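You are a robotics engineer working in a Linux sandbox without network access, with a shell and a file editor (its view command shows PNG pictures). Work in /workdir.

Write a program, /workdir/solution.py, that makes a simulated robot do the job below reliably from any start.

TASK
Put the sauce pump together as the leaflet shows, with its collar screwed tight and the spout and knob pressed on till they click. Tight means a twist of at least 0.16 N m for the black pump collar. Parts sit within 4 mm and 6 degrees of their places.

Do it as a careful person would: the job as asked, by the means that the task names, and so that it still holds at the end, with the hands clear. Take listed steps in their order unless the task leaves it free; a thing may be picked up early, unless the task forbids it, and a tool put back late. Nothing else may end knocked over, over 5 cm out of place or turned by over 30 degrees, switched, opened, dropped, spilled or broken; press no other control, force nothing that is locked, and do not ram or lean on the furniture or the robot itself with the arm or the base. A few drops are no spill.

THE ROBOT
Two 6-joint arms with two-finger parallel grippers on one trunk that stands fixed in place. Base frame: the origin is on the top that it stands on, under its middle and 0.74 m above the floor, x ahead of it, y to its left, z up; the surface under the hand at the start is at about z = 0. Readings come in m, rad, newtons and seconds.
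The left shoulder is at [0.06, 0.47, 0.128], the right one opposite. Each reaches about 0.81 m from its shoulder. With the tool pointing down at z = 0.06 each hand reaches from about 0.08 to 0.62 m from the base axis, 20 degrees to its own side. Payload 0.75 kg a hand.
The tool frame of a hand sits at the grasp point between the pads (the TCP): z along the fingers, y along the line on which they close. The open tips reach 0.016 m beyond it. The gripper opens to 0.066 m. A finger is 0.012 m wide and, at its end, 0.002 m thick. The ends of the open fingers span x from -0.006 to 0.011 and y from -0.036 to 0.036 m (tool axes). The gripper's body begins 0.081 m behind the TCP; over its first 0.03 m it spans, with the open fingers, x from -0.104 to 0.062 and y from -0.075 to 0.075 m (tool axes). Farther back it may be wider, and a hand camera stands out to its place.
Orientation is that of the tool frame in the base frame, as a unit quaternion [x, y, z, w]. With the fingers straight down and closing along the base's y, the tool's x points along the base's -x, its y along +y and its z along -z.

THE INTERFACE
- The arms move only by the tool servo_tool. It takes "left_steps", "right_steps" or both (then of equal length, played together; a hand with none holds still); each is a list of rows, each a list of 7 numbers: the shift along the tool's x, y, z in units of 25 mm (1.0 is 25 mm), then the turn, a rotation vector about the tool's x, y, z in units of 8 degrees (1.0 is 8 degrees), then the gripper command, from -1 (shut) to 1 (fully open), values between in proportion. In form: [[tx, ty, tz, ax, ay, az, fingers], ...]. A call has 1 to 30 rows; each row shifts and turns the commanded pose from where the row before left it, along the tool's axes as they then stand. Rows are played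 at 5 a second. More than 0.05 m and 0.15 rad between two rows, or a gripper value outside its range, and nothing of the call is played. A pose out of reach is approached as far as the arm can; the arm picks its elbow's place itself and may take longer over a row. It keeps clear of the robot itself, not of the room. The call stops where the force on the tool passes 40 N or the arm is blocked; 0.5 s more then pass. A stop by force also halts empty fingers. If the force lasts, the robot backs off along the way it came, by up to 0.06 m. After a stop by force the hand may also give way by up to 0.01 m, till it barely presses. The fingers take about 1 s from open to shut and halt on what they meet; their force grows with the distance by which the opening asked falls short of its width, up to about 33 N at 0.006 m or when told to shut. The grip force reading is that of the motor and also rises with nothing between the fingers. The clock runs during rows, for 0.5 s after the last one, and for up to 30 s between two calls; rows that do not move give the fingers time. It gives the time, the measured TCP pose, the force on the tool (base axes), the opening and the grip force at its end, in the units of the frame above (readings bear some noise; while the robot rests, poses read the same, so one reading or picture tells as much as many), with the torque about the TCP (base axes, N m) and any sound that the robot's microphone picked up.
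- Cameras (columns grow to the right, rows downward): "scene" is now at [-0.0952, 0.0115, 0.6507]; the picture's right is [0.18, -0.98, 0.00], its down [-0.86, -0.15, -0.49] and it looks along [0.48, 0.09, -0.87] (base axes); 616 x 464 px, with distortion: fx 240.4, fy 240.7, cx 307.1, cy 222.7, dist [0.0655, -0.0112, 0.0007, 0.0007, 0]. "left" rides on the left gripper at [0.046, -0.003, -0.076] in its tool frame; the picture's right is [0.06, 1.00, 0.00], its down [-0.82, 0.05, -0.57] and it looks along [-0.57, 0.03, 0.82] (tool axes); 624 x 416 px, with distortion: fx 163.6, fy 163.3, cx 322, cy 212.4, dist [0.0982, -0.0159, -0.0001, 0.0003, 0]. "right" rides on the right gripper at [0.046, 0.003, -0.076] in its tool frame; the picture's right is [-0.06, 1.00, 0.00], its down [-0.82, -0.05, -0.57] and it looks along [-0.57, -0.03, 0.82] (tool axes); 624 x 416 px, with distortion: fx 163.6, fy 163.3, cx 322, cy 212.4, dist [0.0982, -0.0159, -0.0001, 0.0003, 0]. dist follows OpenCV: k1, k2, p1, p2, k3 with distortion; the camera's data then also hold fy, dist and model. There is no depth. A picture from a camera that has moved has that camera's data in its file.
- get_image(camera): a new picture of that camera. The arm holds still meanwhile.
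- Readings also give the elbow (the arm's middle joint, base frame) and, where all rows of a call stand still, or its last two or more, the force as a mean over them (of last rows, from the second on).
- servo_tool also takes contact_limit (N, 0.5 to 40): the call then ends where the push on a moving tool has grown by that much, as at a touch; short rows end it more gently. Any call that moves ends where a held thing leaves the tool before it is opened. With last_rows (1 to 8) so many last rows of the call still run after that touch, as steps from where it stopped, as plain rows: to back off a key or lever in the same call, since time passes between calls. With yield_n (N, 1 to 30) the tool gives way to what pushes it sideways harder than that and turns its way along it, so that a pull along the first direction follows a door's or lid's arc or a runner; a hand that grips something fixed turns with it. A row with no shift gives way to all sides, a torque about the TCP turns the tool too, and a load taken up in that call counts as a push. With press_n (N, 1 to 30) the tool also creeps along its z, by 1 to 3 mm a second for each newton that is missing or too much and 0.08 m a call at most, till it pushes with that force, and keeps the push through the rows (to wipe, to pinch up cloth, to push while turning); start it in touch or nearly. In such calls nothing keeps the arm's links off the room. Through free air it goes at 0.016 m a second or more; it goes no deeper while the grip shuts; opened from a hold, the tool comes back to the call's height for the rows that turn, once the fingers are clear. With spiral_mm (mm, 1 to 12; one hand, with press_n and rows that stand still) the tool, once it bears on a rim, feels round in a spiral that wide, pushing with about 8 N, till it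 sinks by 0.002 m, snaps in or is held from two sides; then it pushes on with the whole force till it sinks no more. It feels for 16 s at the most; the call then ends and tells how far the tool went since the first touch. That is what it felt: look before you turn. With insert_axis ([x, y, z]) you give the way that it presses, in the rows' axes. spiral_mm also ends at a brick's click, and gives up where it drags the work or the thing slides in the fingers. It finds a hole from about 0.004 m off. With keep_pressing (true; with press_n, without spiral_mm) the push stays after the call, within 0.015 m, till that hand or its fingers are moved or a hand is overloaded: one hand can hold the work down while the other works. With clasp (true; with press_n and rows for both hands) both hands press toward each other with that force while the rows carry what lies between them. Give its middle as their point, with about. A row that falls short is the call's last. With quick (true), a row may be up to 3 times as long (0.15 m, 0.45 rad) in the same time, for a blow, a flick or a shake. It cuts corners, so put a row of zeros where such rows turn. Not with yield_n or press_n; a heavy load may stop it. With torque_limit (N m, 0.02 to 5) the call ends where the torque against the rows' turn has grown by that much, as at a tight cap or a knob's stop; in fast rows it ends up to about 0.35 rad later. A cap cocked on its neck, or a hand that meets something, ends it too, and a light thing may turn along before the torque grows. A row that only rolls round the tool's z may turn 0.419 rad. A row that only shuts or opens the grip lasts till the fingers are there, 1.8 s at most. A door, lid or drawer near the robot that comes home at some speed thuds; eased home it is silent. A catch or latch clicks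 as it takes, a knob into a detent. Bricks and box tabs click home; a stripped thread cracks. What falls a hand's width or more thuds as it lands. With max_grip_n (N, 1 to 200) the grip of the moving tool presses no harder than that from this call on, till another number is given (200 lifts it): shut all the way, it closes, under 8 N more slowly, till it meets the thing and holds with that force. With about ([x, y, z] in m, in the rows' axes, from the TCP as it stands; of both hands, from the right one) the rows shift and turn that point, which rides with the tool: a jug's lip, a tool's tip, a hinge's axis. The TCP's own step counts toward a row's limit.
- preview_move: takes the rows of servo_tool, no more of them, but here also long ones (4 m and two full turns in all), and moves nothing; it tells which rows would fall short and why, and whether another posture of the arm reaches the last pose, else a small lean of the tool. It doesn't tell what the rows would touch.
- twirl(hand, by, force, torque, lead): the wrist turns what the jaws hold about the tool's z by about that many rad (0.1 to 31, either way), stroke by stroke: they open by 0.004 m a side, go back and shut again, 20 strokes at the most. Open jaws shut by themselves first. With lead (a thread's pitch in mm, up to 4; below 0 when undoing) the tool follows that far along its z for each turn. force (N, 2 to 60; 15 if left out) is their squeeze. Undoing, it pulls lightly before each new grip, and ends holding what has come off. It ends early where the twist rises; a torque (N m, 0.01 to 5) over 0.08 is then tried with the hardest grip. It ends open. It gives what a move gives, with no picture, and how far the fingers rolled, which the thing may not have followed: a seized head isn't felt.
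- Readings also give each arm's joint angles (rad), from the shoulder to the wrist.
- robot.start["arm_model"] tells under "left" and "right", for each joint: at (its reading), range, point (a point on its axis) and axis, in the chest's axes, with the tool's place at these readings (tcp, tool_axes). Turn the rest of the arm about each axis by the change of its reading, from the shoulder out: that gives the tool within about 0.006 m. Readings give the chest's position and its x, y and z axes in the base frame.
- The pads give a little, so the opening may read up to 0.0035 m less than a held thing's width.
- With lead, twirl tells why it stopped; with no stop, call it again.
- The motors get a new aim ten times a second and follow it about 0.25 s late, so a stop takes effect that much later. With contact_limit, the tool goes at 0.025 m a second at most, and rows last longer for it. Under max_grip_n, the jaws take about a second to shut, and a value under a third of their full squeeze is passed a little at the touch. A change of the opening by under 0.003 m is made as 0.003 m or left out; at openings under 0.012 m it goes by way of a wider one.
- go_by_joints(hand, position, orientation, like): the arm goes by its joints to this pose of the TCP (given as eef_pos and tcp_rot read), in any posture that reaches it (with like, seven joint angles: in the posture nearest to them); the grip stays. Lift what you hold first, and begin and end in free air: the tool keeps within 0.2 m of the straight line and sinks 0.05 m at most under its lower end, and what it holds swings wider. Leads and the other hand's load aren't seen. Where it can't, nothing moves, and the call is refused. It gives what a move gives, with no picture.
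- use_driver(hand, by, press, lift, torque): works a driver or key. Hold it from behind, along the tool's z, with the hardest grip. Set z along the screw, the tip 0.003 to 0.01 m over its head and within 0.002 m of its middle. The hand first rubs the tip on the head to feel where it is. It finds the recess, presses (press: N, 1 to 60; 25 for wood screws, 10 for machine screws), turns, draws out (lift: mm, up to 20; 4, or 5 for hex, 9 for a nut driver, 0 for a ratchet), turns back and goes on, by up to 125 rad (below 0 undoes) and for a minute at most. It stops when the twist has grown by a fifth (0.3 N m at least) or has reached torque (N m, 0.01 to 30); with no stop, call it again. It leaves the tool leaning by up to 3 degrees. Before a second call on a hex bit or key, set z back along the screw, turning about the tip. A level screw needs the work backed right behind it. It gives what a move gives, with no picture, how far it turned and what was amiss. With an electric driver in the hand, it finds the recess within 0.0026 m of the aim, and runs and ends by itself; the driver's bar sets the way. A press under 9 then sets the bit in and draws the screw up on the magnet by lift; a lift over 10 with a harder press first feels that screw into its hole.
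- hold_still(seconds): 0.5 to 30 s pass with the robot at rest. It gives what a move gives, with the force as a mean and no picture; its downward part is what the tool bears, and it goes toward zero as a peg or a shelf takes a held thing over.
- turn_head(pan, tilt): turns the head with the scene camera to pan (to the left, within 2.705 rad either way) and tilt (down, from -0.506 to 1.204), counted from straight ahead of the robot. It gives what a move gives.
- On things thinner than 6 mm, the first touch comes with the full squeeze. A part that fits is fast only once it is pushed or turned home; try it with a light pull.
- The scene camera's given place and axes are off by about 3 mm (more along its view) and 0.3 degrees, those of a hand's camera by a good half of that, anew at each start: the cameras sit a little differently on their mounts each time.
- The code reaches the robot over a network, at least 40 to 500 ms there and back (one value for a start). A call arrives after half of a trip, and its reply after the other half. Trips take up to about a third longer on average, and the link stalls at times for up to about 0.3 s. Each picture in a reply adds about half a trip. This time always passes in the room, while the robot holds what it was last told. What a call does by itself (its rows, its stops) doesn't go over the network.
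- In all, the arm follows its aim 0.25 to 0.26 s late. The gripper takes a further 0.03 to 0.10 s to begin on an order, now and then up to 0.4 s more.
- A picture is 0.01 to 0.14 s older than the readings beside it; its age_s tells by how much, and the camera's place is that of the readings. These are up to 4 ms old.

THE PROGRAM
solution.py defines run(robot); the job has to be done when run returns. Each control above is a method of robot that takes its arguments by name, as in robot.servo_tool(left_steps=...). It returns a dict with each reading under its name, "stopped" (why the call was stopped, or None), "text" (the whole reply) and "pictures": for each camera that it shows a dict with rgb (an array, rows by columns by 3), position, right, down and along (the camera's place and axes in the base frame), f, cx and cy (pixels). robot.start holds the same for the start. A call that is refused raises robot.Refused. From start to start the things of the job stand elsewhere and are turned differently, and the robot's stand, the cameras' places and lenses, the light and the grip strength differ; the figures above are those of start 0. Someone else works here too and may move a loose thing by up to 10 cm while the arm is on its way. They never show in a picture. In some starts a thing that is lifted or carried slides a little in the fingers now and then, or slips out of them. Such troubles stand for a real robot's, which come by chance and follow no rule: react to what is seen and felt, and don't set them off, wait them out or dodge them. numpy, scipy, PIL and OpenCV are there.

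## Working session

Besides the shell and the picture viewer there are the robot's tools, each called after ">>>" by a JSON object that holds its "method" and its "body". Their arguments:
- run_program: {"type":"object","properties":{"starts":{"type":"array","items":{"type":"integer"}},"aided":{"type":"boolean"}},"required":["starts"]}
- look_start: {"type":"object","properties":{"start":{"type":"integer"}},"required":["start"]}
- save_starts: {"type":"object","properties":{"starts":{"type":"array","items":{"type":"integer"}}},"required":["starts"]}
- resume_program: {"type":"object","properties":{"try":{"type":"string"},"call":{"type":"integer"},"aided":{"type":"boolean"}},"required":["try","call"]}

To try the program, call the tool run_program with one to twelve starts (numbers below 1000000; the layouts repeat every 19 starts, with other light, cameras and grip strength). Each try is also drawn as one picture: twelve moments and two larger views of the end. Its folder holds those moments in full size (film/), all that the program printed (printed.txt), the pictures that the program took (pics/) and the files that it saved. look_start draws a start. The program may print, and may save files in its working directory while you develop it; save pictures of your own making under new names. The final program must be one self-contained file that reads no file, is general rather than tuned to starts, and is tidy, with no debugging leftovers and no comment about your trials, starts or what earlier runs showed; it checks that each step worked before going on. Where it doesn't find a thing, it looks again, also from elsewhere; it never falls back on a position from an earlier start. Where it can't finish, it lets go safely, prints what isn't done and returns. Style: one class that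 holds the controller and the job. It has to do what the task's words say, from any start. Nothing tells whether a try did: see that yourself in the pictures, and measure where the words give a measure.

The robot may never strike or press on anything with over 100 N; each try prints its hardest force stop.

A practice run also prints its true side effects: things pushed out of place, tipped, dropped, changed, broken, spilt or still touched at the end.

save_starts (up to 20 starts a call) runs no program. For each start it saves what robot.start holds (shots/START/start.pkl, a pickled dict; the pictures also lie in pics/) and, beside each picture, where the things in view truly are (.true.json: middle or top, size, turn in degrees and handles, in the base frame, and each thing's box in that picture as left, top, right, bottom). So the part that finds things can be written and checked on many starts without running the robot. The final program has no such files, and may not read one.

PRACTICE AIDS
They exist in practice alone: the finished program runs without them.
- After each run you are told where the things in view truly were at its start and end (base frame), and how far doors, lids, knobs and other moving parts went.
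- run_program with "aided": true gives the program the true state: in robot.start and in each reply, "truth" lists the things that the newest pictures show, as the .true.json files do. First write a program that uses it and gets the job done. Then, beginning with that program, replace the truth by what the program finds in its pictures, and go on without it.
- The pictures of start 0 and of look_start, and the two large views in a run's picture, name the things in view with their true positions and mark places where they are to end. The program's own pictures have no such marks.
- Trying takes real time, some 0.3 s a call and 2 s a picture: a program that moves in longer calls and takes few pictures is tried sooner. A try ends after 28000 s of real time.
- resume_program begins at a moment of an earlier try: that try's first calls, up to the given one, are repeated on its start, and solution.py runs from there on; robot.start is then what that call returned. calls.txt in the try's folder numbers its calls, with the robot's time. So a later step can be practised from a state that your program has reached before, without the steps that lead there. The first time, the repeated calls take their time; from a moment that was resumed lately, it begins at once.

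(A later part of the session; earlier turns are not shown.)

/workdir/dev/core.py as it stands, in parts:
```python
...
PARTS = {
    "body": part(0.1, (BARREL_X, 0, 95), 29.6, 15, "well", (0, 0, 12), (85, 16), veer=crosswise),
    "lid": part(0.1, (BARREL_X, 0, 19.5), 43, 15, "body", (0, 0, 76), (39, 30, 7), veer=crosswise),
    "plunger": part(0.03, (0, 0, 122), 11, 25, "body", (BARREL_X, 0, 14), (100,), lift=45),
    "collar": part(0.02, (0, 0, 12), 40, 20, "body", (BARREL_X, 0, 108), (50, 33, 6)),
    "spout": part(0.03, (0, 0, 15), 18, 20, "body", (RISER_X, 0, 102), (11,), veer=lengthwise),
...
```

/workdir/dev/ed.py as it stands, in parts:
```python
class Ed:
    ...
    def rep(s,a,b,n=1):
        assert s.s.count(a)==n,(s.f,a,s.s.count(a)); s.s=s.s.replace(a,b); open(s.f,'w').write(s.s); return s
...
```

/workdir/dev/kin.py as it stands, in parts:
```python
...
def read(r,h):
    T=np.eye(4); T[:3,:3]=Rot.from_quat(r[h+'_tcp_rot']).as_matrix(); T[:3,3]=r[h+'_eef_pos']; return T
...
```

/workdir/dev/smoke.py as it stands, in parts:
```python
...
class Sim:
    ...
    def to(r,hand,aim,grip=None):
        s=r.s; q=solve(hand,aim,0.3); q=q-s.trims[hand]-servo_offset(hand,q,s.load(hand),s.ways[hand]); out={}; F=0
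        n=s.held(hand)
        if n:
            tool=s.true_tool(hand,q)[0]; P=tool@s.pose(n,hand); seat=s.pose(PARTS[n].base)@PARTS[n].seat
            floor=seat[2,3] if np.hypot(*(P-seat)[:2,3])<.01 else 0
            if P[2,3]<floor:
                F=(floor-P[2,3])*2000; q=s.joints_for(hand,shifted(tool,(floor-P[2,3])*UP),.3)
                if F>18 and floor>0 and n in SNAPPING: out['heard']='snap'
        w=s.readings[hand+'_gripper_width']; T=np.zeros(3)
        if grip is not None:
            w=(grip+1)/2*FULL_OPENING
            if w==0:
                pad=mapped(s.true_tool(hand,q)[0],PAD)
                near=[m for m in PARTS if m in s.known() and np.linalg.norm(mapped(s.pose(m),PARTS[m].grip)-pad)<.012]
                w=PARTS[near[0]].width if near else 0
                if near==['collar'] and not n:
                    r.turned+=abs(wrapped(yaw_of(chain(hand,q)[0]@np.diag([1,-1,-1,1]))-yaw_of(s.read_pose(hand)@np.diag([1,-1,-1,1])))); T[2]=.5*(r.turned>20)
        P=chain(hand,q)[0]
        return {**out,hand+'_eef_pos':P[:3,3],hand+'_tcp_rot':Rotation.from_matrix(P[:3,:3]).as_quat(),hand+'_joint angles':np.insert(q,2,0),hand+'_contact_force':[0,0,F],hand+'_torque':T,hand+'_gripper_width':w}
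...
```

```bash
cd /workdir && cat src/h_steps.py; cat dev/dbg.py dev/tools.py dev/x2.py dev/build.sh dev/sum.sh; tail -30 /tmp/smoke0/log.txt
```

```text
    # ---------------------------------------------------------------------------------- seeking

    def missing(self):
        return [name for name in SOUGHT if self.merits[name] < CERTAIN and self.parents.get(name) not in SIDE]

    def seek(self, view, everywhere=False):
        """Seeks in a picture what is missing: round its last place, if it had one."""
        for name in self.missing():
            self.find(view, name, WORKTOP if everywhere or name not in self.traces else (*self.traces[name][:2], 0.14))

    def survey(self):
        """Finds everything, and lets both hands look round so that their errors become known."""
        for hand in SIDE:
            self.park(hand)
        for pan, tilt in GAZES:
            if self.missing():
                self.note(self.robot.turn_head(pan=pan, tilt=tilt))
                self.seek(self.look("scene"), True)
        self.note(self.robot.turn_head(pan=GAZES[0][0], tilt=GAZES[0][1]))
        for hand, side in SIDE.items():
            for x, y, z, heading, tilt in LOOKOUTS:
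                self.travel(hand, frame((x, side * y, z), pointing(side * heading * DEG, tilt * DEG)))
                self.seek(self.look(hand), True)
            self.park(hand)
        return True

    def muster(self, *needed):
        """Makes sure that the places of these things are known."""
        self.review(self.look("scene"))
        for camera in (*SIDE, "scene"):
            if set(needed) - set(self.known()):
                self.seek(self.look(camera))
        if set(needed) - set(self.known()):
            self.survey()
        for name in set(needed) - set(self.known()):
            raise Trouble(f"the {name} was not found")

    def support(self, view, name):
        """How well a picture bears out where a thing is, with all that it carries (nan: it does not show)."""
        family = [kin for kin in self.family(name) if kin in view.verdicts]
        return np.average([view.verdicts[kin] for kin in family], weights=[view.shares[kin] for kin in family]) if family else np.nan

    def review(self, view, but=()):
        """Follows the things on the table that a picture shows to have been moved."""
        for name in self.known():
            if self.parents[name] is None and name not in but and self.support(view, name) < AMISS:
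                self.doubt(name)
                self.find(view, name, (*self.traces[name][:2], 0.14))

    def sight(self, hand, *names):
        """Looks at these things and at what carries them. The head checks what the hand's camera cannot confirm."""
        watched = list(dict.fromkeys(thing for name in names for thing in (self.root(name), name)))
        view = self.look(hand, *watched)
        supports = np.array([self.support(view, name) for name in watched])
        self.review(view, watched)
        if np.isnan(supports[0]) or np.any(supports < AMISS):
            view = self.look("scene", *watched)
            supports = np.fmax(supports, [self.support(view, name) - 0.1 for name in watched])
        for name, support in zip(watched, supports):
            if support < AMISS and (self.parents[name] is None or self.family(name) == [name]):
                if self.parents[name] in SIDE:
                    self.cov = self.loosened(name)
                else:
                    self.lose(name)
                raise Trouble(f"the {name} is not where it was expected")

    # ------------------------------------------------------------------------------------ steps

    def approach(self, hand, name, grasp):
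        """Brings the open fingers round a part, looking on the way."""
        self.grips[hand] = PARTS[name].opening

        def tool(back):
            return self.pose(name) @ grasp @ frame(-back * UP)

        self.park(OTHER[hand])
        self.travel(hand, tool(STANDOFF))
        self.sight(hand, name)
        self.slide(hand, tool(0.028))
        self.sight(hand, name)
        self.slide(hand, tool(0.006))
        for _ in range(3):
            self.slide(hand, tool(0))
            self.sight(hand, name)
            if np.linalg.norm((tool(0) - self.pose(hand))[:3, 3]) < 0.002:
                break

    def close_on(self, hand, name):
        if not -0.006 < self.squeeze(hand, 0) - PARTS[name].width < 0.003:
            raise Trouble(f"the fingers missed the {name}")

    def let_go(self, hand):
        self.bear(hand, 0)
        self.squeeze(hand, min(self.readings[hand + "_gripper_width"] + FINGER_ROOM, FULL_OPENING))
        self.slide(hand, self.pose(hand) @ frame(-STANDOFF * UP), start=self.pose(hand))

    def raise_hand(self, hand, by):
        """Lifts the tool straight up, as far as the arm can."""
        start = self.pose(hand)
        for share in (1, 0.75, 0.5, 0.25):
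            path = self.straight(hand, start, shifted(start, share * by * UP))
            if path:
                self.glide(hand, path, 0.04, False)
                break

    def pick(self, name, way):
        self.approach(way.hand, name, way.grasp)
        self.close_on(way.hand, name)
        self.attach(name, way.hand)
        self.cov = self.loosened(name, spread((1, 2, 0.7), (1.5, 1.5, 2)))
        if name not in self.clicked:
            self.raise_hand(way.hand, way.lift)
        self.look(way.hand, name)

    def seat_of(self, name, goal, level=0.0):
        """The pose of a part at this height over its goal. The lid's lip has to meet the well, however the body stands."""
        lip = name == "lid" and goal.base and level < 0.013
        base = self.pose("well") @ self.anchors["body"] if lip else self.pose(goal.base)
        return shifted(base @ goal.anchor, level * UP)

    def sits(self, name, goal, leeway=0.003):
        """Whether a part is in its place, as far as is known."""
        off, model = inverse(self.seat_of(name, goal)) @ self.pose(name), SHAPES[name]
        misses = [abs(yaw_of(off)) * model.radius * bool(model.period) / 1.5]
        if name not in self.clicked:
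            misses += [np.linalg.norm(off[:2, 3]), off[2, 3], lean_of(off) * model.radius]
        return max(misses) < leeway

    def home(self, name):
        return (self.parents[name] == PARTS[name].base and (name in self.clicked or name not in SNAPPING)
                and any(self.sits(name, seat, 0.004) for seat in self.seats(name)))

    def lower(self, name, goal):
        """Carries a held part over its place and lowers it till it is in, with a look before each gate.
        Where it catches, it is stirred, or lifted and aimed anew."""
        hand, gates, things = goal.hand, list(goal.gates), (goal.base or name, name)

        def tool(level):
            return self.seat_of(name, goal, level) @ self.pose(hand, name)

        def height():
            return (self.pose(name) - self.seat_of(name, goal))[2, 3]

        level, catches = gates[0] + 0.014, 0
        self.park(OTHER[hand])
        self.travel(hand, tool(gates[0] + HOVER))
        self.sight(hand, *things)
        self.slide(hand, tool(level))
        aim = tool(level)
        while name not in self.clicked:
            if gates and level < gates[0] + 0.007:
                del gates[0]
                self.sight(hand, *things)
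            before, level = height(), level - 0.004
            self.trace(hand, [aim, aim := tool(level)], 0.02)
            sunk = before - height()
            self.steer(hand, tool(level if sunk > 0.003 else height()))
            if height() > -0.006 and height() - level < (0.003 if sunk < 0.0015 else 0.007):
                continue
            self.look(hand, name)
            if height() > -0.006 and self.sits(name, goal):
                break
            catches += 1
            if catches > 6 or height() < -0.006:
                raise Trouble(f"the {name} does not go into its place")
            stirred = catches % 2 and height() > 0.002
            level = height() + (-0.003 if stirred else 0.01)
            self.trace(hand, [aim, aim := tool(level)], 0.02)
            if stirred:
                self.stir(hand, aim, self.pose(name), 0.002 + 0.0005 * catches, 1.5 * DEG * bool(SHAPES[name].period))
            else:
                gates.insert(0, level - 0.01)
            self.jostle()

    def jostle(self):
        """Allows for the little that work on the pump moves the well, and the body in it."""
        for name, play in PLAY.items():
            if name in self.family("well"):
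                self.cov = self.loosened(name, play)

    def press(self, hand, name):
        """Presses a held part down, harder and harder, till it clicks."""
        start = tool = self.pose(hand)
        for force in range(10, 55, 4):
            if name in self.clicked or self.readings[hand + "_contact_force"][2] > 31:
                break
            self.bear(hand, force, tool)
            tool = shifted(tool, (start - self.pose(hand))[:3, 3] * [0.7, 0.7, 0])
        self.bear(hand, 0)
        if name not in self.clicked:
            raise Trouble(f"the {name} does not click")

    def deliver(self, name, goals):
        """Takes a held part to the best of the goals, and lets go of it there."""
        goal = self.chosen(name, goals)
        hand, top = goal.hand, self.seat_of(name, goal, goal.gates[0] + HOVER)[2, 3]
        try:
            if name in self.clicked:
                # It is on already, and is only turned.
                true = self.pose(name) @ frame(axes=turn(2, -yaw_of(self.pose(name, goal.base))))
                self.slide(hand, true @ self.pose(hand, name), 0.02, self.pose(hand))
            else:
                self.lower(name, goal)
            if goal.base and name in SNAPPING:
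                self.press(hand, name)
        except Trouble:
            if self.held(hand) and name not in self.clicked:
                self.raise_hand(hand, max(0, top - self.pose(name)[2, 3]))
            raise
        self.put(name, goal.base, goal.anchor, spread(0.7, (0.7, 0.7, 1.5)) if goal.base else NUDGE / 4)
        self.jostle()
        self.let_go(hand)
        self.sight(hand, name)

    def empty_hands(self, but=None):
        for name in filter(None, map(self.held, SIDE)):
            if name != but:
                self.deliver(name, self.seats(name) if name in self.clicked else self.stopovers(name))

    def fit(self, name):
        """Takes a part to its seat, or to a stopover on the way, and tells whether it is home."""
        self.empty_hands(name)
        self.muster("well", name)
        if not self.home(name):
            goals = self.seats(name) if name in self.clicked else self.goals(name)
            if self.parents[name] not in SIDE:
                self.pick(name, self.chosen(name, goals))
            self.deliver(name, goals)
        return self.home(name)

    def screw(self):
        """Turns the collar down its thread, stroke by stroke, and tells whether it is tight and home."""
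        self.muster("well")
        hand, grasps = self.stroke()
        self.approach(hand, "collar", grasps[0])
        turned, bottom = 0.0, PARTS["collar"].seat[2, 3] - THREAD_LENGTH
        while turned < 1.5 * THREAD_LENGTH / THREAD_LEAD:
            self.close_on(hand, "collar")
            tools = [shifted(self.pose("collar") @ grasp, -THREAD_LEAD * STROKE_STEP * count * UP)
                     for count, grasp in enumerate(grasps)]
            count, tight = 0, False
            while count < len(tools) - 1 and not tight:
                # The steps are short once the twist begins to rise.
                steps = 1 if self.twist_on(hand) > 0.17 else 5
                self.trace(hand, tools[count:count + steps + 1], 0.1)
                count, tight = min(count + steps, len(tools) - 1), self.twist_on(hand) > TIGHT
            turned += count * STROKE_STEP
            sunk = min(THREAD_LEAD * count * STROKE_STEP, self.anchors["collar"][2, 3] - bottom)
            self.anchors["collar"] = shifted(self.anchors["collar"], -sunk * UP)
            self.cov = self.loosened("collar", spread((0.1, 0.1, 0.5), 0.1))
            self.jostle()
            if tight:
                break
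            self.squeeze(hand, PARTS["collar"].opening)
            self.trace(hand, [self.pose("collar") @ grasp for grasp in grasps[::-1]], 0.2, True)
            self.sight(hand, "collar")
            self.slide(hand, self.pose("collar") @ grasps[0])
        self.let_go(hand)
        self.sight(hand, "collar")
        return tight and self.pose("collar", "body")[2, 3] < bottom + 0.0035

    def back_off(self):
        """After a setback, empty hands open and rise out of the work."""
        for hand in SIDE:
            if not self.held(hand):
                if not self.grips[hand]:
                    self.let_go(hand)
                if self.pose(hand)[2, 3] < 0.22:
                    self.raise_hand(hand, 0.06)

    def attempt(self, step, *arguments):
        """Runs a step; after a setback the hands back off."""
        try:
            return step(*arguments)
        except (Trouble, self.robot.Refused) as trouble:
            print("Setback:", trouble)
            if step != self.back_off:
                self.attempt(self.back_off)
            return False

    def assemble(self):
        attempts = dict.fromkeys(STEPS, 0)
        while (left := [step for step in STEPS if step not in self.done]) and attempts[left[0]] < ATTEMPTS:
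            step = left[0]
            attempts[step] += 1
            if self.attempt(self.fit, step) if step in PARTS else self.attempt(self.survey if step == "survey" else self.screw):
                self.done.add(step)
        self.attempt(self.empty_hands)
        for hand in SIDE:
            self.attempt(self.park, hand)
        print("Not done: " + ", ".join(left) if left else "The pump is assembled.")


def run(robot):
    PumpFitter(robot).assemble()

import functools, traceback
class Tap:
    """passes calls on to the robot and logs them"""
    def __init__(s,robot): s.r=robot; s.start=robot.start; s.Refused=robot.Refused; s.n=0; s.f=open('log.txt','w'); s.truth={}; s.depth=0; s.t=0
    def say(s,*a): print('%3d %5.0f %s'%(s.n,s.t,' '*s.depth),*a,file=s.f,flush=True)
    def __getattr__(s,k):
        def call(**kw):
            o=getattr(s.r,k)(**kw); s.n+=1; s.t=o.get('time_s',s.t); s.last=o
            extra=[l for l in o.get('text','').split('\n') if l.strip() and not l.startswith(('left_','right_','time_s','chest','head pan')) and 'joints allow' not in l]
            if k!='get_image' and (o.get('stopped') or extra): s.say('>>',k,o.get('stopped'),' / '.join(extra)[:500])
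            return o
        return call
def brief(a):
    if isinstance(a,(str,int)): return str(a)
    if isinstance(a,float): return '%.4g'%a
    if isinstance(a,np.ndarray) and a.shape==(4,4): return '[%s y%.0f l%.1f]'%(' '.join('%.1f'%v for v in a[:3,3]/MM),yaw_of(a)/DEG,lean_of(a)/DEG)
    if isinstance(a,Bag): return '{'+' '.join('%s=%s'%(k,brief(v/DEG if k in('tilt','heading') else v)) for k,v in vars(a).items() if k in('cost','hand','tilt','heading'))+'}'
    if a is None or isinstance(a,(bool,np.bool_)): return str(a)
    return '.'
QUIET=set('attempt empty_hands home support seat_of jostle chosen review snapshot restore placing steer read_pose note follow held load known family true_tool joints_for located pose put attach loosened shoot balls in_sight marks projected guesses refined fitted accept hue verdicts sightings gap play aim_for lose_aim straight room grasp reach_cost crowding_cost seats look glide trace bear slide sight seek squeeze root missing twist_on muster close_on'.split())
class Dbg(PumpFitter):
    def __init__(s,robot):
        super().__init__(Tap(robot)); s.say=s.robot.say
    def look(s,camera,*watched):
        before=s.dump(); v=super().look(camera,*watched); n=s.robot.n; tr=s.robot.last.get('truth',[])
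        pickle.dump((before,camera,watched,s.robot.last),open('look%03d.pkl'%n,'wb'))
        cv2.imwrite('o%03d.jpg'%n,overlay(s,v)[:,:,::-1],[1,88])
        e=truth_error(s,tr); ref=e.get('well',np.zeros(5))*[1,1,0,0,0]
        s.say('look',camera,' '.join('%s:%.2f'%kv for kv in v.verdicts.items()),'| err',show({k:a-ref for k,a in e.items() if k in watched and k!='well'}))
        for k in watched:
            p=s.parents.get(k)
            if p in SIDE: s.say('   in hand',k,'grip pt',np.round(mapped(s.pose(k,p),PARTS[k].grip)/MM,1),'axis',np.round(s.pose(k,p)[:3,2],3),'world',brief(s.pose(k)))
            elif p: s.say('   on',p,k,brief(s.pose(k,p)))
        return v
    def dump(s):
        import copy
        return copy.deepcopy({k:({a:b for a,b in v.items() if a not in('pictures','truth')} if k=='readings' else v) for k,v in vars(s).items() if k not in('robot','say')})
    def glide(s,hand,path,speed,free=True):
        r=super().glide(hand,path,speed,free); a=chain(hand,path[-1])[0]; b=s.read_pose(hand)
        s.say('glide' if free else 'push ',hand,'z %.1f'%(s.pose(hand)[2,3]/MM),'err',np.round((b[:3,3]-a[:3,3])/MM,1),'%.1f'%(np.linalg.norm(untwist(inverse(a)@b)[3:])/DEG),'F',np.array(r[hand+'_contact_force']),'w %.1f'%(r[hand+'_gripper_width']/MM),'T %.2f'%s.twist_on(hand)); return r
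    def bear(s,hand,force,tool=None):
        r=super().bear(hand,force,tool); s.say('bear',force,brief(s.pose(hand)),'F',np.array(r[hand+'_contact_force']),'T',np.array(r[hand+'_torque']),'w %.1f'%(r[hand+'_gripper_width']/MM),[(NAMES[t['name']],t['centre'],t['tilt']) for t in r.get('truth',[]) if NAMES[t['name']] in ('plunger',s.held(hand))]); return r
    def play(s,hand,aims):
        r=super().play(hand,aims); pickle.dump((s.robot.n,hand,s.aims[hand],s.joints[hand],r[hand+'_contact_force'],r[hand+'_torque'],s.load(hand),hand in s.astray,s.ways[hand].copy(),s.trims[hand].copy(),s.grips[hand]),open('motor.pkl','ab')); return r
    def squeeze(s,hand,*a,**k):
        w=super().squeeze(hand,*a,**k); s.say('squeeze',hand,*map(brief,a),'-> %.1f'%(w/MM),s.readings[hand+'_gripper_force']); return w
def wrap(name):
    f=getattr(PumpFitter,name)
    def g(s,*a,**k):
        s.say(name,*map(brief,a)); s.robot.depth+=1; t=time.process_time()
        if s.robot.depth<=4 and name not in('plan','sits','later_cost','stopovers','find'): pickle.dump(s.dump(),open('state%03d.pkl'%s.robot.n,'wb'))
        try: r=f(s,*a,**k)
        except Exception as e: s.robot.depth-=1; s.say('!!',name,repr(e)); raise
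        s.robot.depth-=1
        if r is not None: s.say('=',name,brief(r),'%.1fs'%(time.process_time()-t))
        return r
    setattr(Dbg,name,g)
for _n,_f in list(vars(PumpFitter).items()):
    if callable(_f) and not isinstance(_f,staticmethod) and not _n.startswith('_') and _n not in QUIET: wrap(_n)
def resumed(robot,path):
    s=Dbg.__new__(Dbg); d=pickle.load(open(path,'rb')); vars(s).update(d[0] if isinstance(d,tuple) else d); s.robot=Tap(robot); s.say=s.robot.say; s.robot.n=int(path[-7:-4]); return s
# ---- practice only
import pickle, time, json
np.set_printoptions(precision=4, suppress=True, linewidth=200)
NAMES={'steel sauce well':'well','pump body':'body','pump lid':'lid','pump plunger':'plunger','black pump collar':'collar','pump spout':'spout','red pump knob':'knob','pump parts holder':'holder','leaflet':'leaflet'}
CENTRE={'well':(0,0,.0475),'body':(0,0,.057),'lid':(0,0,.012),'plunger':(0,0,.072),'collar':(0,0,.01),'spout':(.0375,0,.015),'knob':(0,0,.014),'holder':(0,0,.026),'leaflet':(0,0,.1325)}
def truth_error(s,things,names=None):
    out={}
    for t in things:
        n=NAMES.get(t['name'])
        if n in s.known() and (names is None or n in names):
            T=s.pose(n); p=SHAPES[n].period
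            dy=(yaw_of(T)-t['yaw']*DEG+p/2)%p-p/2 if p else 0
            out[n]=np.r_[(mapped(T,np.array(CENTRE[n]))-t['centre'])/MM,dy/DEG,lean_of(T)/DEG-t['tilt']]
    return out
def show(e): return ' '.join('%s(%s)'%(n,' '.join('%.1f'%a for a in v)) for n,v in e.items())
def overlay(s,view,k=2,names=None):
    im=cv2.resize(view.rgb.astype(np.uint8),None,fx=k,fy=k,interpolation=cv2.INTER_CUBIC)
    names=names or s.known()
    if not names: return im
    m=s.marks(view,names,s.state)
    if len(m.points):
        p=s.projected(view,m,s.state); v=getattr(view,'verdicts',{})
        for u,o in zip(p.places,m.owners):
            q=v.get(names[o]); col=(0,255,255) if q is None else (0,255,0) if q>SURE else (255,0,255)
            cv2.circle(im,tuple(int(a) for a in np.round(((u+.5)*k-.5)*8)),8,col,-1,cv2.LINE_AA,3)
    return im

def run(robot):
    s=Dbg(robot)
    try: s.assemble()
    except Exception as e: s.say(traceback.format_exc()); print('CRASH',repr(e))
    s.say('END',[(NAMES[t['name']],t['centre'],t['yaw'],t['tilt']) for t in s.robot.last.get('truth',[])])
#!/bin/bash
# build.sh [extra files]: concatenates src (+ extras) into solution.py; dev/core.py is always the plain build
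cd /workdir
cat src/*.py > dev/core.py
cat src/*.py "$@" > solution.py
python3 -c "import ast;ast.parse(open('/workdir/solution.py').read())"
#!/bin/bash
for d in "$@"; do echo "== $d"; grep '>>\|!!\|= find False\|pick \|END\|stir\|= sits False' $d/log.txt | grep -v '!! fit\|!! assemble\|!! approach\|!! pick\|!! deliver' | sed 's/  */ /g; s/\[[-0-9. yl]*\] \[[-0-9. yl]*\]//; s/servo_tool None //' | cut -c1-${W:-150}; done
105     0    = survey True 0.3s
105     0   !! fit Trouble('the body was not found')
105     0   back_off
105     0   fit body
105     0    survey
105     0     park left
105     0     park right
112     0     travel left [200.0 250.0 300.0 y0 l180.0]
113     0      glide left z 300.0 err [-0.  0. -0.] 0.0 F [0 0 0] w 66.0 T -0.00
113     0     travel left [280.0 160.0 290.0 y-100 l165.0]
114     0      glide left z 290.0 err [-0.  0. -0.] 0.0 F [0 0 0] w 66.0 T -0.00
114     0     travel left [300.0 100.0 280.0 y-50 l175.0]
115     0      glide left z 280.1 err [-0.  0.  0.] 0.0 F [0 0 0] w 66.0 T -0.00
115     0     park left
115     0      travel left [260.0 500.0 330.0 y0 l180.0]
116     0       glide left z 330.1 err [-0.1 -0.   0. ] 0.0 F [0 0 0] w 66.0 T -0.00
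116     0     travel right [200.0 -250.0 300.0 y0 l180.0]
117     0      glide right z 300.0 err [-0. -0. -0.] 0.0 F [0 0 0] w 21.0 T -0.00
117     0     travel right [280.0 -160.0 290.0 y100 l165.0]
118     0      glide right z 290.0 err [-0. -0. -0.] 0.0 F [0 0 0] w 21.0 T -0.00
118     0     travel right [300.0 -100.0 280.0 y50 l175.0]
119     0      glide right z 280.0 err [-0. -0.  0.] 0.0 F [0 0 0] w 21.0 T -0.00
119     0     park right
119     0      travel right [260.0 -500.0 330.0 y0 l180.0]
120     0       glide right z 330.0 err [-0.1  0.   0. ] 0.0 F [0 0 0] w 21.0 T -0.00
120     0    = survey True 0.3s
120     0   !! fit Trouble('the body was not found')
120     0   back_off
120     0   park left
120     0   park right
```

```bash
cd /workdir && python3 - <<'E'
exec(open('dev/ed.py').read())
e=Ed('dev/smoke.py')
e.rep("            if w==0:\n","            if w==0 and n: w=PARTS[n].width\n            elif w==0:\n")
E
cat dev/ed.py; grep -n "w==0" dev/smoke.py; dev/build.sh dev/tools.py dev/dbg.py dev/x2.py; time python3 dev/smoke.py
```

```text
class Ed:
    def __init__(s,f): s.f='/workdir/'+f; s.s=open(s.f).read()
    def rep(s,a,b,n=1):
        assert s.s.count(a)==n,(s.f,a,s.s.count(a)); s.s=s.s.replace(a,b); open(s.f,'w').write(s.s); return s
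    def cut(s,a,b,new):
        i=s.s.index(a); j=s.s.index(b,i+1) if b else len(s.s); s.s=s.s[:i]+new+s.s[j:]; open(s.f,'w').write(s.s); return s
20:            if w==0 and n: w=PARTS[n].width
21:            elif w==0:
(0, 310, 81, '10s')
(1, 309, 81, '13s')
(2, 309, 78, '9s')
(3, 307, 81, '13s')
(4, 312, 81, '13s')
(5, 304, 75, '10s')
(6, 307, 81, '11s')
(7, 324, 90, '16s')
(8, 312, 81, '18s')
(9, 349, 99, '22s')
(10, 318, 86, '9s')
(11, 309, 81, '9s')
(12, 311, 81, '11s')
(13, 310, 81, '11s')
(14, 311, 81, '10s')
(15, 308, 81, '11s')
(16, 306, 81, '12s')
(17, 306, 81, '10s')
(18, 302, 75, '14s')
The pump is assembled.
The pump is assembled.
The pump is assembled.
The pump is assembled.
The pump is assembled.
The pump is assembled.
The pump is assembled.
The pump is assembled.
The pump is assembled.
The pump is assembled.
The pump is assembled.
The pump is assembled.
The pump is assembled.
The pump is assembled.
The pump is assembled.
The pump is assembled.
The pump is assembled.
The pump is assembled.
The pump is assembled.
real	2m2.011s
user	3m52.509s
sys	0m0.652s
```

```bash
cd /workdir && dev/build.sh dev/tools.py dev/dbg.py dev/x2.py && ls runs | tail -5
```

```text
016_start3
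017_start0
017_start2
017_start3
017_start9
```

>>> {"method": "run_program", "body": {"starts": [0,2,3,9], "aided": true}}

```text
start 0: the program ran to its end; ended at 1015 s after 542 calls; force stops 0; side effects: none; picture: runs/018_start0/film.png
truly, at the start (base frame, m): steel sauce well middle [0.333, -0.055, 0.048], turned -63.0 degrees; pump body middle [0.161, -0.003, 0.057], turned -69.0 degrees; pump lid middle [0.41, 0.203, 0.012], turned -144.0 degrees; pump plunger middle [0.469, -0.223, 0.078], turned -85.0 degrees; black pump collar middle [0.475, 0.015, 0.01], turned 88.0 degrees; pump spout middle [0.476, -0.31, 0.05], turned -85.0 degrees; red pump knob middle [0.322, -0.214, 0.014], turned 143.0 degrees; leaflet middle [0.638, -0.052, 0.133], turned -92.0 degrees; end fork middle [0.23, -1.038, 0.016], turned -90.0 degrees; pump parts holder middle [0.471, -0.253, 0.026], turned -85.0 degrees
truly, at the end (base frame, m): steel sauce well middle [0.332, -0.055, 0.048], turned -63.0 degrees; pump body middle [0.332, -0.054, 0.069], turned -63.0 degrees; pump lid middle [0.177, 0.102, 0.012], turned -90.0 degrees; pump plunger middle [0.469, -0.223, 0.078], turned -85.0 degrees; black pump collar middle [0.475, 0.015, 0.01], turned 88.0 degrees; pump spout middle [0.476, -0.31, 0.05], turned -85.0 degrees; red pump knob middle [0.322, -0.214, 0.014], turned 143.0 degrees
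Setback: the lid does not go into its place
Setback: the lid does not go into its place
Setback: the lid does not go into its place
Setback: the lid does not go into its place
Setback: the lid does not go into its place
Setback: the lid does not go into its place
Setback: the lid does not go into its place
Not done: lid, plunger, collar, tightening, spout, knob

start 2: the program ran to its end; ended at 659 s after 266 calls; force stops 0; side effects: none; picture: runs/018_start2/film.png
truly, at the start (base frame, m): steel sauce well middle [0.362, 0.013, 0.048], turned -162.0 degrees; pump body middle [0.381, 0.271, 0.057], turned -13.0 degrees; pump lid middle [0.126, 0.048, 0.012], turned 92.0 degrees; pump plunger middle [0.379, -0.189, 0.078], turned -116.0 degrees; black pump collar middle [0.213, -0.196, 0.01], turned 39.0 degrees; pump spout middle [0.34, -0.268, 0.05], turned -116.0 degrees; red pump knob middle [0.127, -0.121, 0.014], turned 91.0 degrees; pump parts holder middle [0.365, -0.216, 0.026], turned -116.0 degrees; leaflet middle [0.588, -0.015, 0.133], turned -95.0 degrees
truly, at the end (base frame, m): steel sauce well middle [0.362, 0.013, 0.048], turned -162.0 degrees; pump body middle [0.363, 0.014, 0.069], turned 19.0 degrees; pump lid middle [0.162, 0.123, 0.012], turned 0.0 degrees; pump plunger middle [0.379, -0.189, 0.078], turned -116.0 degrees; black pump collar middle [0.213, -0.196, 0.01], turned 39.0 degrees; pump spout middle [0.34, -0.268, 0.05], turned -116.0 degrees; red pump knob middle [0.127, -0.121, 0.014], turned 91.0 degrees; pump parts holder middle [0.365, -0.216, 0.026], turned -116.0 degrees
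Setback: the lid does not go into its place
Setback: a pose is out of the right arm's reach
Setback: a pose is out of the right arm's reach
Setback: a pose is out of the right arm's reach
Setback: a pose is out of the right arm's reach
Setback: a pose is out of the right arm's reach
Setback: a pose is out of the right arm's reach
Not done: lid, plunger, collar, tightening, spout, knob

start 3: the program ran to its end; ended at 947 s after 388 calls; force stops 0; side effects: none; picture: runs/018_start3/film.png
truly, at the start (base frame, m): steel sauce well middle [0.284, 0.057, 0.048], turned -83.0 degrees; pump body middle [0.404, 0.372, 0.057], turned -62.0 degrees; pump lid middle [0.208, 0.291, 0.012], turned -151.0 degrees; pump plunger middle [0.297, -0.089, 0.078], turned -106.0 degrees; black pump collar middle [0.175, 0.162, 0.01], turned -103.0 degrees; pump spout middle [0.274, -0.173, 0.05], turned -106.0 degrees; red pump knob middle [0.099, 0.052, 0.014], turned 150.0 degrees; pump parts holder middle [0.289, -0.118, 0.026], turned -106.0 degrees; leaflet middle [0.542, 0.061, 0.133], turned -84.0 degrees
truly, at the end (base frame, m): steel sauce well middle [0.284, 0.057, 0.048], turned -83.0 degrees; pump body middle [0.285, 0.058, 0.069], turned -83.0 degrees; pump lid middle [0.281, 0.258, 0.012], turned -134.0 degrees; pump plunger middle [0.297, -0.089, 0.078], turned -106.0 degrees; black pump collar middle [0.175, 0.162, 0.01], turned -103.0 degrees; pump spout middle [0.274, -0.173, 0.05], turned -106.0 degrees; red pump knob middle [0.099, 0.052, 0.014], turned 150.0 degrees
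Setback: the lid does not go into its place
Setback: the lid does not go into its place
Setback: the lid does not go into its place
Setback: the lid does not go into its place
Setback: the lid does not go into its place
Setback: the lid does not go into its place
Setback: the lid does not go into its place
Not done: lid, plunger, collar, tightening, spout, knob

start 9: the program ran to its end; ended at 1974 s after 888 calls; force stops 0; side effects: none; picture: runs/018_start9/film.png
truly, at the start (base frame, m): steel sauce well middle [0.069, -0.277, 0.048], turned -1.0 degrees; pump body middle [-0.05, -0.223, 0.057], turned -98.0 degrees; pump lid middle [0.323, -0.109, 0.012], turned 78.0 degrees; pump plunger middle [0.127, 0.171, 0.078], turned 72.0 degrees; black pump collar middle [0.026, 0.162, 0.01], turned -154.0 degrees; pump spout middle [0.155, 0.254, 0.05], turned 72.0 degrees; red pump knob middle [0.207, -0.025, 0.014], turned 32.0 degrees
truly, at the end (base frame, m): steel sauce well middle [0.068, -0.278, 0.048], turned -1.0 degrees; pump body middle [0.069, -0.278, 0.069], turned 180.0 degrees; pump lid middle [0.279, 0.062, 0.012], turned 136.0 degrees; pump plunger middle [0.127, 0.171, 0.078], turned 72.0 degrees; black pump collar middle [0.026, 0.162, 0.01], turned -154.0 degrees; pump spout middle [0.155, 0.254, 0.05], turned 72.0 degrees; red pump knob middle [0.206, -0.024, 0.014], turned 31.0 degrees; pump parts holder middle [0.137, 0.199, 0.026], turned 72.0 degrees
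Setback: the body does not go into its place
Setback: the body does not go into its place
Setback: the body does not go into its place
Setback: the body does not go into its place
Setback: the body does not go into its place
Setback: the lid does not go into its place
Setback: the lid does not go into its place
Setback: the lid does not go into its place
Setback: the lid does not go into its place
Setback: the lid does not go into its place
Setback: the lid does not go into its place
Setback: the lid does not go into its place
Not done: lid, plunger, collar, tightening, spout, knob
```

```bash
cd /workdir; grep -n "lower lid" runs/018_start0/log.txt | head -2; awk '/fit lid/{c++} c==1' runs/018_start0/log.txt | cut -c1-230 | head -130
```

```text
248:121   214     lower lid {cost=0.09613 hand=left}
358:177   321     lower lid {cost=0.1082 hand=left}
107   189   fit lid
108   189    look scene well:0.91 holder:0.90 leaflet:0.91 body:0.90 lid:0.86 knob:0.90 | err 
108   189    goals lid
108   189     plan lid .
108   189     = plan {cost=0.416 hand=left tilt=15 heading=60} 0.2s
108   189    = goals . 0.2s
108   189    plan lid .
108   189    = plan {cost=0.416 hand=left tilt=15 heading=60} 0.2s
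108   189    pick lid {cost=0.416 hand=left tilt=15 heading=60}
108   189     approach left lid [-31.3 -0.6 29.7 y60 l165.0]
108   189      park right
108   189       travel right [260.0 -500.0 330.0 y0 l180.0]
109   196        glide right z 331.6 err [-4.2  3.1  1.8] 1.2 F [4.8 0.3 4.5] w 50.6 T -0.04
109   196      travel left [434.5 232.6 82.8 y-84 l165.0]
110   201       glide left z 82.4 err [-0.7  1.8 -0.4] 0.4 F [0.1 0.1 2.1] w 66.0 T -0.01
111   201      look left well:0.79 holder:0.86 leaflet:0.83 body:0.79 lid:0.80 plunger:0.80 collar:0.88 | err lid(1.1 -0.0 0.0 -0.4 0.0)
112   204      glide left z 57.8 err [ 1.1 -0.7  1.1] 0.2 F [ 0.  -0.5  2.8] w 66.0 T -0.02
113   204      look left well:0.79 holder:0.86 leaflet:0.85 body:0.79 lid:0.78 plunger:0.84 collar:0.83 | err lid(1.1 0.1 0.0 -0.4 0.0)
114   206      glide left z 36.2 err [1.  0.  0.7] 0.3 F [ 0.3 -0.5  4. ] w 66.0 T -0.08
115   207      glide left z 29.1 err [-1.1  0.1 -0.6] 0.2 F [0.2 1.2 2.6] w 66.0 T -0.01
116   207      look left well:0.74 holder:0.87 leaflet:0.87 body:0.83 lid:0.81 plunger:0.82 collar:0.64 | err lid(1.0 0.3 0.0 -0.3 0.0)
117   209      glide left z 29.5 err [ 0.1 -0.8 -0.2] 0.3 F [-6.3  3.3  0.9] w 66.0 T -0.04
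118   209      look left well:0.76 holder:0.86 leaflet:0.85 body:0.82 lid:0.77 plunger:0.83 collar:0.64 | err lid(1.0 0.4 0.0 -0.3 0.0)
119   212     squeeze left 0 -> 43.5 32.9
119   212     raise_hand left 0.03
120   214      push  left z 58.8 err [-0.6  0.2 -0.5] 0.1 F [ 1.4 -0.9 -7.2] w 43.5 T 0.02
121   214     look left well:0.86 holder:0.87 leaflet:0.84 body:0.76 lid:0.78 plunger:0.81 collar:0.82 | err lid(1.2 0.7 -0.2 -0.3 0.4)
121   214        in hand lid grip pt [ 1.7 -0.   9.7] axis [-0.249 -0.004 -0.969] world [409.9 200.3 29.8 y-144 l0.4]
121   214    deliver lid .
121   214     plan lid .
121   214     = plan {cost=0.09613 hand=left} 0.0s
121   214     lower lid {cost=0.09613 hand=left}
121   214      park right
121   214      travel left [316.3 -29.8 176.9 y-5 l165.8]
122   222       glide left z 174.5 err [-0.5 -0.7 -2.2] 0.5 F [  9.1 -18.2   2. ] w 43.5 T -0.02
123   222      look left leaflet:0.73 lid:0.79 knob:0.83 | err body(0.4 0.9 0.6 -0.8 0.2) lid(2.2 0.3 -1.1 -0.1 -0.4)
123   222         on well body [1.5 1.3 12.6 y-180 l0.2]
123   222         in hand lid grip pt [ 1.7 -0.   9.8] axis [-0.248 -0.003 -0.969] world [330.8 -57.8 143.9 y-63 l0.6]
124   222      look scene well:0.91 holder:0.89 leaflet:0.91 body:0.90 lid:0.89 plunger:0.89 spout:0.88 knob:0.90 | err body(0.4 0.9 0.6 -0.8 0.2) lid(2.2 -0.5 -1.0 -0.2 -0.4)
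124   222         on well body [1.5 1.3 12.6 y-180 l0.2]
124   222         in hand lid grip pt [1.7 0.  9.8] axis [-0.248 -0.003 -0.969] world [330.8 -57.5 144.0 y-63 l0.6]
125   226      glide left z 171.1 err [ 0.9  1.5 -0. ] 0.3 F [  8.9 -17.6   2.5] w 43.5 T -0.03
126   227      push  left z 174.3 err [-0.5  1.   7.1] 0.5 F [ 4.8 -9.8  1.5] w 43.5 T 0.00
127   227      look left leaflet:0.85 lid:0.80 knob:0.83 | err lid(1.7 -0.4 -0.6 -0.8 -0.5)
127   227         in hand lid grip pt [1.7 0.  9.9] axis [-0.248 -0.002 -0.969] world [330.4 -56.5 144.4 y-63 l0.5]
127   227      sits lid {cost=0.09613 hand=left}
127   227      = sits False 0.0s
128   229      push  left z 169.5 err [-0.5  0.2 -2. ] 0.7 F [-3.8  8.3 -3.5] w 43.5 T -0.01
128   229      stir left [316.2 -29.5 171.5 y-5 l165.8] [330.4 -56.5 139.7 y-62 l0.7] 0.0025 0.02618
129   234       push  left z 169.4 err [-0.1 -0.  -2. ] 0.4 F [ 2.8 -5.2  1.3] w 43.5 T -0.04
130   239       push  left z 169.3 err [-2.9 -0.8 -2.2] 0.8 F [ 2.5 -8.1 -1.7] w 43.5 T 0.03
131   245       push  left z 171.3 err [-3.4 -0.  -0.2] 0.7 F [  4.1 -11.1   0. ] w 43.5 T 0.02
132   250       push  left z 170.7 err [-1.8 -0.3 -0.8] 0.7 F [-6.6 13.7 -6.7] w 43.5 T -0.05
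133   255       push  left z 169.5 err [-0.8 -0.  -2. ] 0.7 F [-5.3 12.7 -5.7] w 43.5 T -0.01
134   260       push  left z 169.4 err [-3.7 -1.8 -2. ] 0.6 F [  3.9 -11.8  -1.1] w 43.5 T 0.00
135   262       push  left z 168.2 err [-1.9 -0.4 -3.2] 0.8 F [  9.2 -17.4   2. ] w 43.5 T -0.00
136   263      push  left z 164.3 err [-2.1 -0.6 -3.1] 0.9 F [  8.8 -17.5   1.9] w 43.5 T -0.05
137   264      push  left z 162.0 err [-1.9 -0.4 -1.5] 0.4 F [  8.4 -17.2   2.5] w 43.5 T -0.02
138   264      look left body:0.85 lid:0.79 knob:0.84 | err body(0.2 0.5 0.6 -0.7 0.2) lid(1.9 -0.1 -1.1 0.0 -0.5)
138   264         on well body [1.4 1.4 12.6 y-179 l0.2]
138   264         in hand lid grip pt [1.7 0.1 9.9] axis [-0.249 -0.002 -0.969] world [328.4 -57.2 131.9 y-63 l0.5]
139   267      push  left z 154.4 err [-0.6  0.2 -5.1] 0.8 F [-3.4  6.  -4. ] w 43.5 T -0.03
140   268      push  left z 151.7 err [ 0.3 -0.9 -3.8] 0.3 F [  7.8 -16.7   0.9] w 43.5 T 0.00
141   269      push  left z 154.5 err [ 0.4 -0.7  2.9] 0.6 F [  7.4 -18.9   1.4] w 43.5 T -0.03
142   269      look left body:0.86 lid:0.79 knob:0.82 | err lid(2.2 0.5 -0.9 -0.6 0.5)
142   269         in hand lid grip pt [1.7 0.1 9.9] axis [-0.25  -0.001 -0.968] world [330.9 -58.8 125.1 y-63 l0.5]
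142   269      sits lid {cost=0.09613 hand=left}
142   269      = sits False 0.0s
143   272      push  left z 167.1 err [0.8 0.8 1.8] 0.4 F [-6.7 12.  -6.1] w 43.5 T -0.01
144   273      push  left z 161.6 err [0.9 0.5 0.3] 0.3 F [  8.2 -17.8   1. ] w 43.5 T -0.01
145   273      look left body:0.86 lid:0.81 knob:0.82 | err body(0.1 0.6 0.6 -0.7 0.1) lid(2.5 -0.1 -0.2 -0.6 0.2)
145   273         on well body [1.4 1.5 12.6 y-179 l0.1]
145   273         in hand lid grip pt [1.7 0.1 9.8] axis [-0.25  -0.    -0.968] world [331.1 -57.3 131.8 y-63 l0.2]
146   276      push  left z 160.9 err [0.3 0.5 3.7] 0.4 F [  7.1 -17.1   1.8] w 43.5 T -0.01
147   276      look left body:0.86 lid:0.79 knob:0.85 | err lid(2.2 0.3 -0.6 -0.9 0.3)
147   276         in hand lid grip pt [1.7 0.1 9.8] axis [-0.251  0.    -0.968] world [330.9 -56.9 131.4 y-63 l0.3]
147   276      sits lid {cost=0.09613 hand=left}
147   276      = sits False 0.0s
148   278      push  left z 168.5 err [-0.2  0.2 10. ] 0.7 F [-2.9  6.6 -7.2] w 43.5 T -0.01
148   278      stir left [315.9 -30.0 158.4 y-3 l165.6] [330.8 -57.6 139.4 y-63 l0.7] 0.0035 0.02618
149   283       push  left z 160.4 err [0.7 0.4 2. ] 0.2 F [-5.9 12.5 -6.4] w 43.5 T 0.01
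150   285       push  left z 159.0 err [-1.2 -1.3  0.7] 0.5 F [  7.2 -16.4   0.7] w 43.5 T -0.01
151   286      push  left z 155.1 err [-1.3 -0.5  0.8] 0.3 F [  7.4 -17.3   1.2] w 43.5 T -0.04
152   286      look left body:0.86 lid:0.79 knob:0.84 | err body(0.1 0.5 0.6 -0.7 0.1) lid(2.6 -0.0 -0.4 -0.5 -0.7)
152   286         on well body [1.4 1.5 12.6 y-179 l0.1]
152   286         in hand lid grip pt [1.7 0.1 9.8] axis [-0.251  0.    -0.968] world [329.2 -58.3 125.6 y-62 l0.3]
153   288      push  left z 150.1 err [-0.3 -0.6 -0.2] 0.3 F [  5.4 -11.1   0.2] w 43.5 T 0.02
154   290      push  left z 150.5 err [0.2 0.2 4.1] 0.1 F [ 2.1 -5.1 -3. ] w 43.5 T -0.04
155   290      look left body:0.87 lid:0.78 knob:0.83 | err lid(1.9 -0.2 -1.3 -0.6 -0.9)
155   290         in hand lid grip pt [1.7 0.1 9.8] axis [-0.252  0.001 -0.968] world [330.6 -57.4 120.7 y-63 l0.1]
155   290      sits lid {cost=0.09613 hand=left}
155   290      = sits False 0.0s
156   292      push  left z 162.4 err [ 0.6 -0.3  1.6] 0.3 F [-2.4  3.2 -2. ] w 43.5 T -0.01
157   293      push  left z 157.9 err [ 0.7 -0.1  1.2] 0.3 F [ 4.4 -9.4  0.2] w 43.5 T -0.02
158   293      look left body:0.85 lid:0.79 knob:0.83 | err body(0.2 0.5 0.6 -0.7 0.2) lid(2.2 -0.7 -0.9 -0.5 -0.5)
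158   293         on well body [1.4 1.5 12.6 y-179 l0.2]
158   293         in hand lid grip pt [1.7 0.1 9.8] axis [-0.252  0.001 -0.968] world [330.9 -57.8 128.1 y-62 l0.5]
159   296      push  left z 151.2 err [ 0.1 -0.1 -1.6] 0.5 F [  7.2 -17.3   1.6] w 43.5 T -0.03
160   297      push  left z 153.3 err [-0.2 -0.4  4.4] 0.5 F [  8.3 -16.6   0.6] w 43.5 T 0.01
161   297      look left body:0.88 lid:0.77 knob:0.82 | err lid(1.9 0.2 -0.9 -0.6 -0.7)
161   297         in hand lid grip pt [1.7 0.1 9.8] axis [-0.252  0.001 -0.968] world [330.6 -58.0 124.1 y-63 l0.3]
161   297      sits lid {cost=0.09613 hand=left}
161   297      = sits False 0.0s
162   299      push  left z 163.7 err [-0.3 -0.4 12.4] 0.9 F [-4.4 10.6 -5.7] w 43.5 T 0.03
162   299      stir left [315.9 -30.3 151.2 y-2 l165.6] [330.6 -58.5 134.7 y-63 l0.8] 0.0045 0.02618
163   304       push  left z 154.8 err [2.1 1.3 3.6] 0.3 F [-6.  13.  -5.8] w 43.5 T -0.07
164   306       push  left z 153.3 err [-0.7 -0.5  2.1] 0.6 F [  5.4 -10.6  -0.7] w 43.5 T -0.03
165   307      push  left z 152.2 err [-0.8 -0.8  5.1] 0.6 F [  3.7 -10.2  -0.7] w 43.5 T -0.03
166   307      look left body:0.84 lid:0.78 knob:0.84 | err lid(1.9 -0.6 -1.1 -0.9 -0.5)
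166   307         in hand lid grip pt [1.7 0.1 9.8] axis [-0.252  0.001 -0.968] world [329.6 -58.7 122.9 y-63 l0.5]
166   307      sits lid {cost=0.09613 hand=left}
166   307      = sits False 0.0s
167   310      push  left z 164.8 err [-0.1  0.2  1.9] 0.2 F [-7.  14.1 -5.4] w 43.5 T -0.02
168   311      push  left z 163.1 err [ 0.1 -0.   4.2] 0.2 F [ 3.4 -5.5 -1. ] w 43.5 T -0.03
169   311      look left body:0.86 lid:0.80 knob:0.84 | err body(0.2 0.9 0.5 -0.8 0.1) lid(1.8 -0.5 -0.8 -0.7 -0.6)
169   311         on well body [1.7 1.3 12.5 y-180 l0.1]
169   311         in hand lid grip pt [1.7 0.1 9.8] axis [-0.252  0.001 -0.968] world [330.5 -57.4 133.2 y-63 l0.4]
170   313      push  left z 157.2 err [ 0.3 -0.3  2.3] 0.2 F [  7.  -16.3   0.2] w 43.5 T -0.04
171   315      push  left z 152.7 err [ 0.5 -0.3  1.8] 0.3 F [  7.8 -17.3   0.9] w 43.5 T 0.01
172   316      push  left z 148.0 err [0.4 0.2 1. ] 0.2 F [  8.  -16.4   0.7] w 43.5 T -0.03
173   317      push  left z 143.4 err [0.3 0.6 0.4] 0.3 F [  6.9 -16.8  -0.7] w 43.5 T -0.03
174   318      push  left z 144.2 err [0.7 1.4 5.2] 0.4 F [ 1.5 -3.4 -2.6] w 43.5 T -0.02
175   318      look left well:0.89 leaflet:0.87 body:0.86 lid:0.80 knob:0.84 | err lid(2.0 -0.3 -1.2 -0.4 0.2)
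175   318         in hand lid grip pt [1.7 0.1 9.8] axis [-0.253  0.001 -0.968] world [331.8 -55.5 114.8 y-62 l0.2]
175   318      sits lid {cost=0.09613 hand=left}
175   318      = sits False 0.0s
175   318     !! lower Trouble('the lid does not go into its place')
175   318     raise_hand left 0.03285
176   321      push  left z 176.5 err [ 0.5  0.2 -0.5] 0.4 F [-6.  13.5 -8. ] w 43.5 T -0.00
176   321    !! deliver Trouble('the lid does not go into its place')
```

```bash
cd /workdir && ls /tmp/src_016; grep -n "def lower" -A48 /tmp/src_016/h_steps.py | head -120; diff <(grep -n "def glide" -A28 /tmp/src_016/f_motion.py | cut -d- -f2-) <(grep -n "def glide" -A28 src/f_motion.py| cut -d- -f2-)
```

```text
a_base.py
b_shapes.py
c_job.py
d_filter.py
e_vision.py
f_motion.py
g_plan.py
h_steps.py
86:    def lower(self, name, way):
87-        """Carries a held part over its place and lowers it till it is in; stirs it where it catches."""
88-        hand, spec = way.hand, PARTS[name]
89-
90-        def seat():
91-            return self.pose(spec.base) @ way.goal.anchor @ way.spin
92-
93-        def tool(height):
94-            return shifted(seat(), height * UP) @ inverse(self.pose(name, hand))
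95-
96-        def height():
97-            return self.pose(name)[2, 3] - seat()[2, 3]
98-
99-        self.travel(hand, tool(spec.clear + 0.02))
100-        self.sight(hand, "well", name)
101-        for stop in (spec.clear + 0.006, spec.entry + 0.006)[spec.clear == spec.entry:]:
102-            self.slide(hand, tool(stop))
103-            self.sight(hand, "well", name)
104-        level, stirs = spec.entry + 0.002, 0
105-        self.slide(hand, tool(level))
106-        while True:
107-            before, level = height(), level - 0.004
108-            self.trace(hand, [tool(level + 0.004), tool(level)], 0.02)
109-            if height() - level < (0.003 if before - height() < 0.0015 else 0.007):
110-                continue
111-            # The lid's lip can only be told from the well's rim by stirring.
112-            if height() < 0.003 and (stirs or name != "lid"):
113-                break
114-            stirs += 1
115-            if stirs > 4:
116-                raise Trouble(f"the {name} does not go into its place")
117-            self.trace(hand, [tool(level), tool(height() - 0.003)], 0.02)
118-            level = height() - 0.003
119-            self.stir(hand, tool(level), 0.001 + 0.001 * stirs)
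120-
121-    def press(self, hand, name):
122-        """Presses a held part down, harder and harder, till it clicks."""
123-        start = tool = self.pose(hand)
124-        for force in range(10, 55, 4):
125-            if self.clicks or self.readings[hand + "_contact_force"][2] > 31:
126-                break
127-            self.bear(hand, force, tool)
128-            tool = shifted(tool, (start - self.pose(hand))[:3, 3] * [0.7, 0.7, 0])
129-        self.bear(hand, 0)
130-        if not self.clicks:
131-            raise Trouble(f"the {name} does not click")
132-
133-    def screw(self):
134-        """Turns the collar down its thread, stroke by stroke, till it is tight."""
18,19c18,20
<         if reply["stopped"] and free:
<             raise Trouble(f"the {hand} arm was stopped: {reply['stopped']}")
---
>         if free and (reply["stopped"] or np.linalg.norm((tools[-1] - self.read_pose(hand))[:3, 3]) > 0.018):
>             self.lose_aim(hand)
>             raise Trouble(f"the {hand} arm was held up on its way")
29d29
<         if any(joints is None for joints in path) or np.abs(np.diff(path, axis=0)).max() > 0.5:
```

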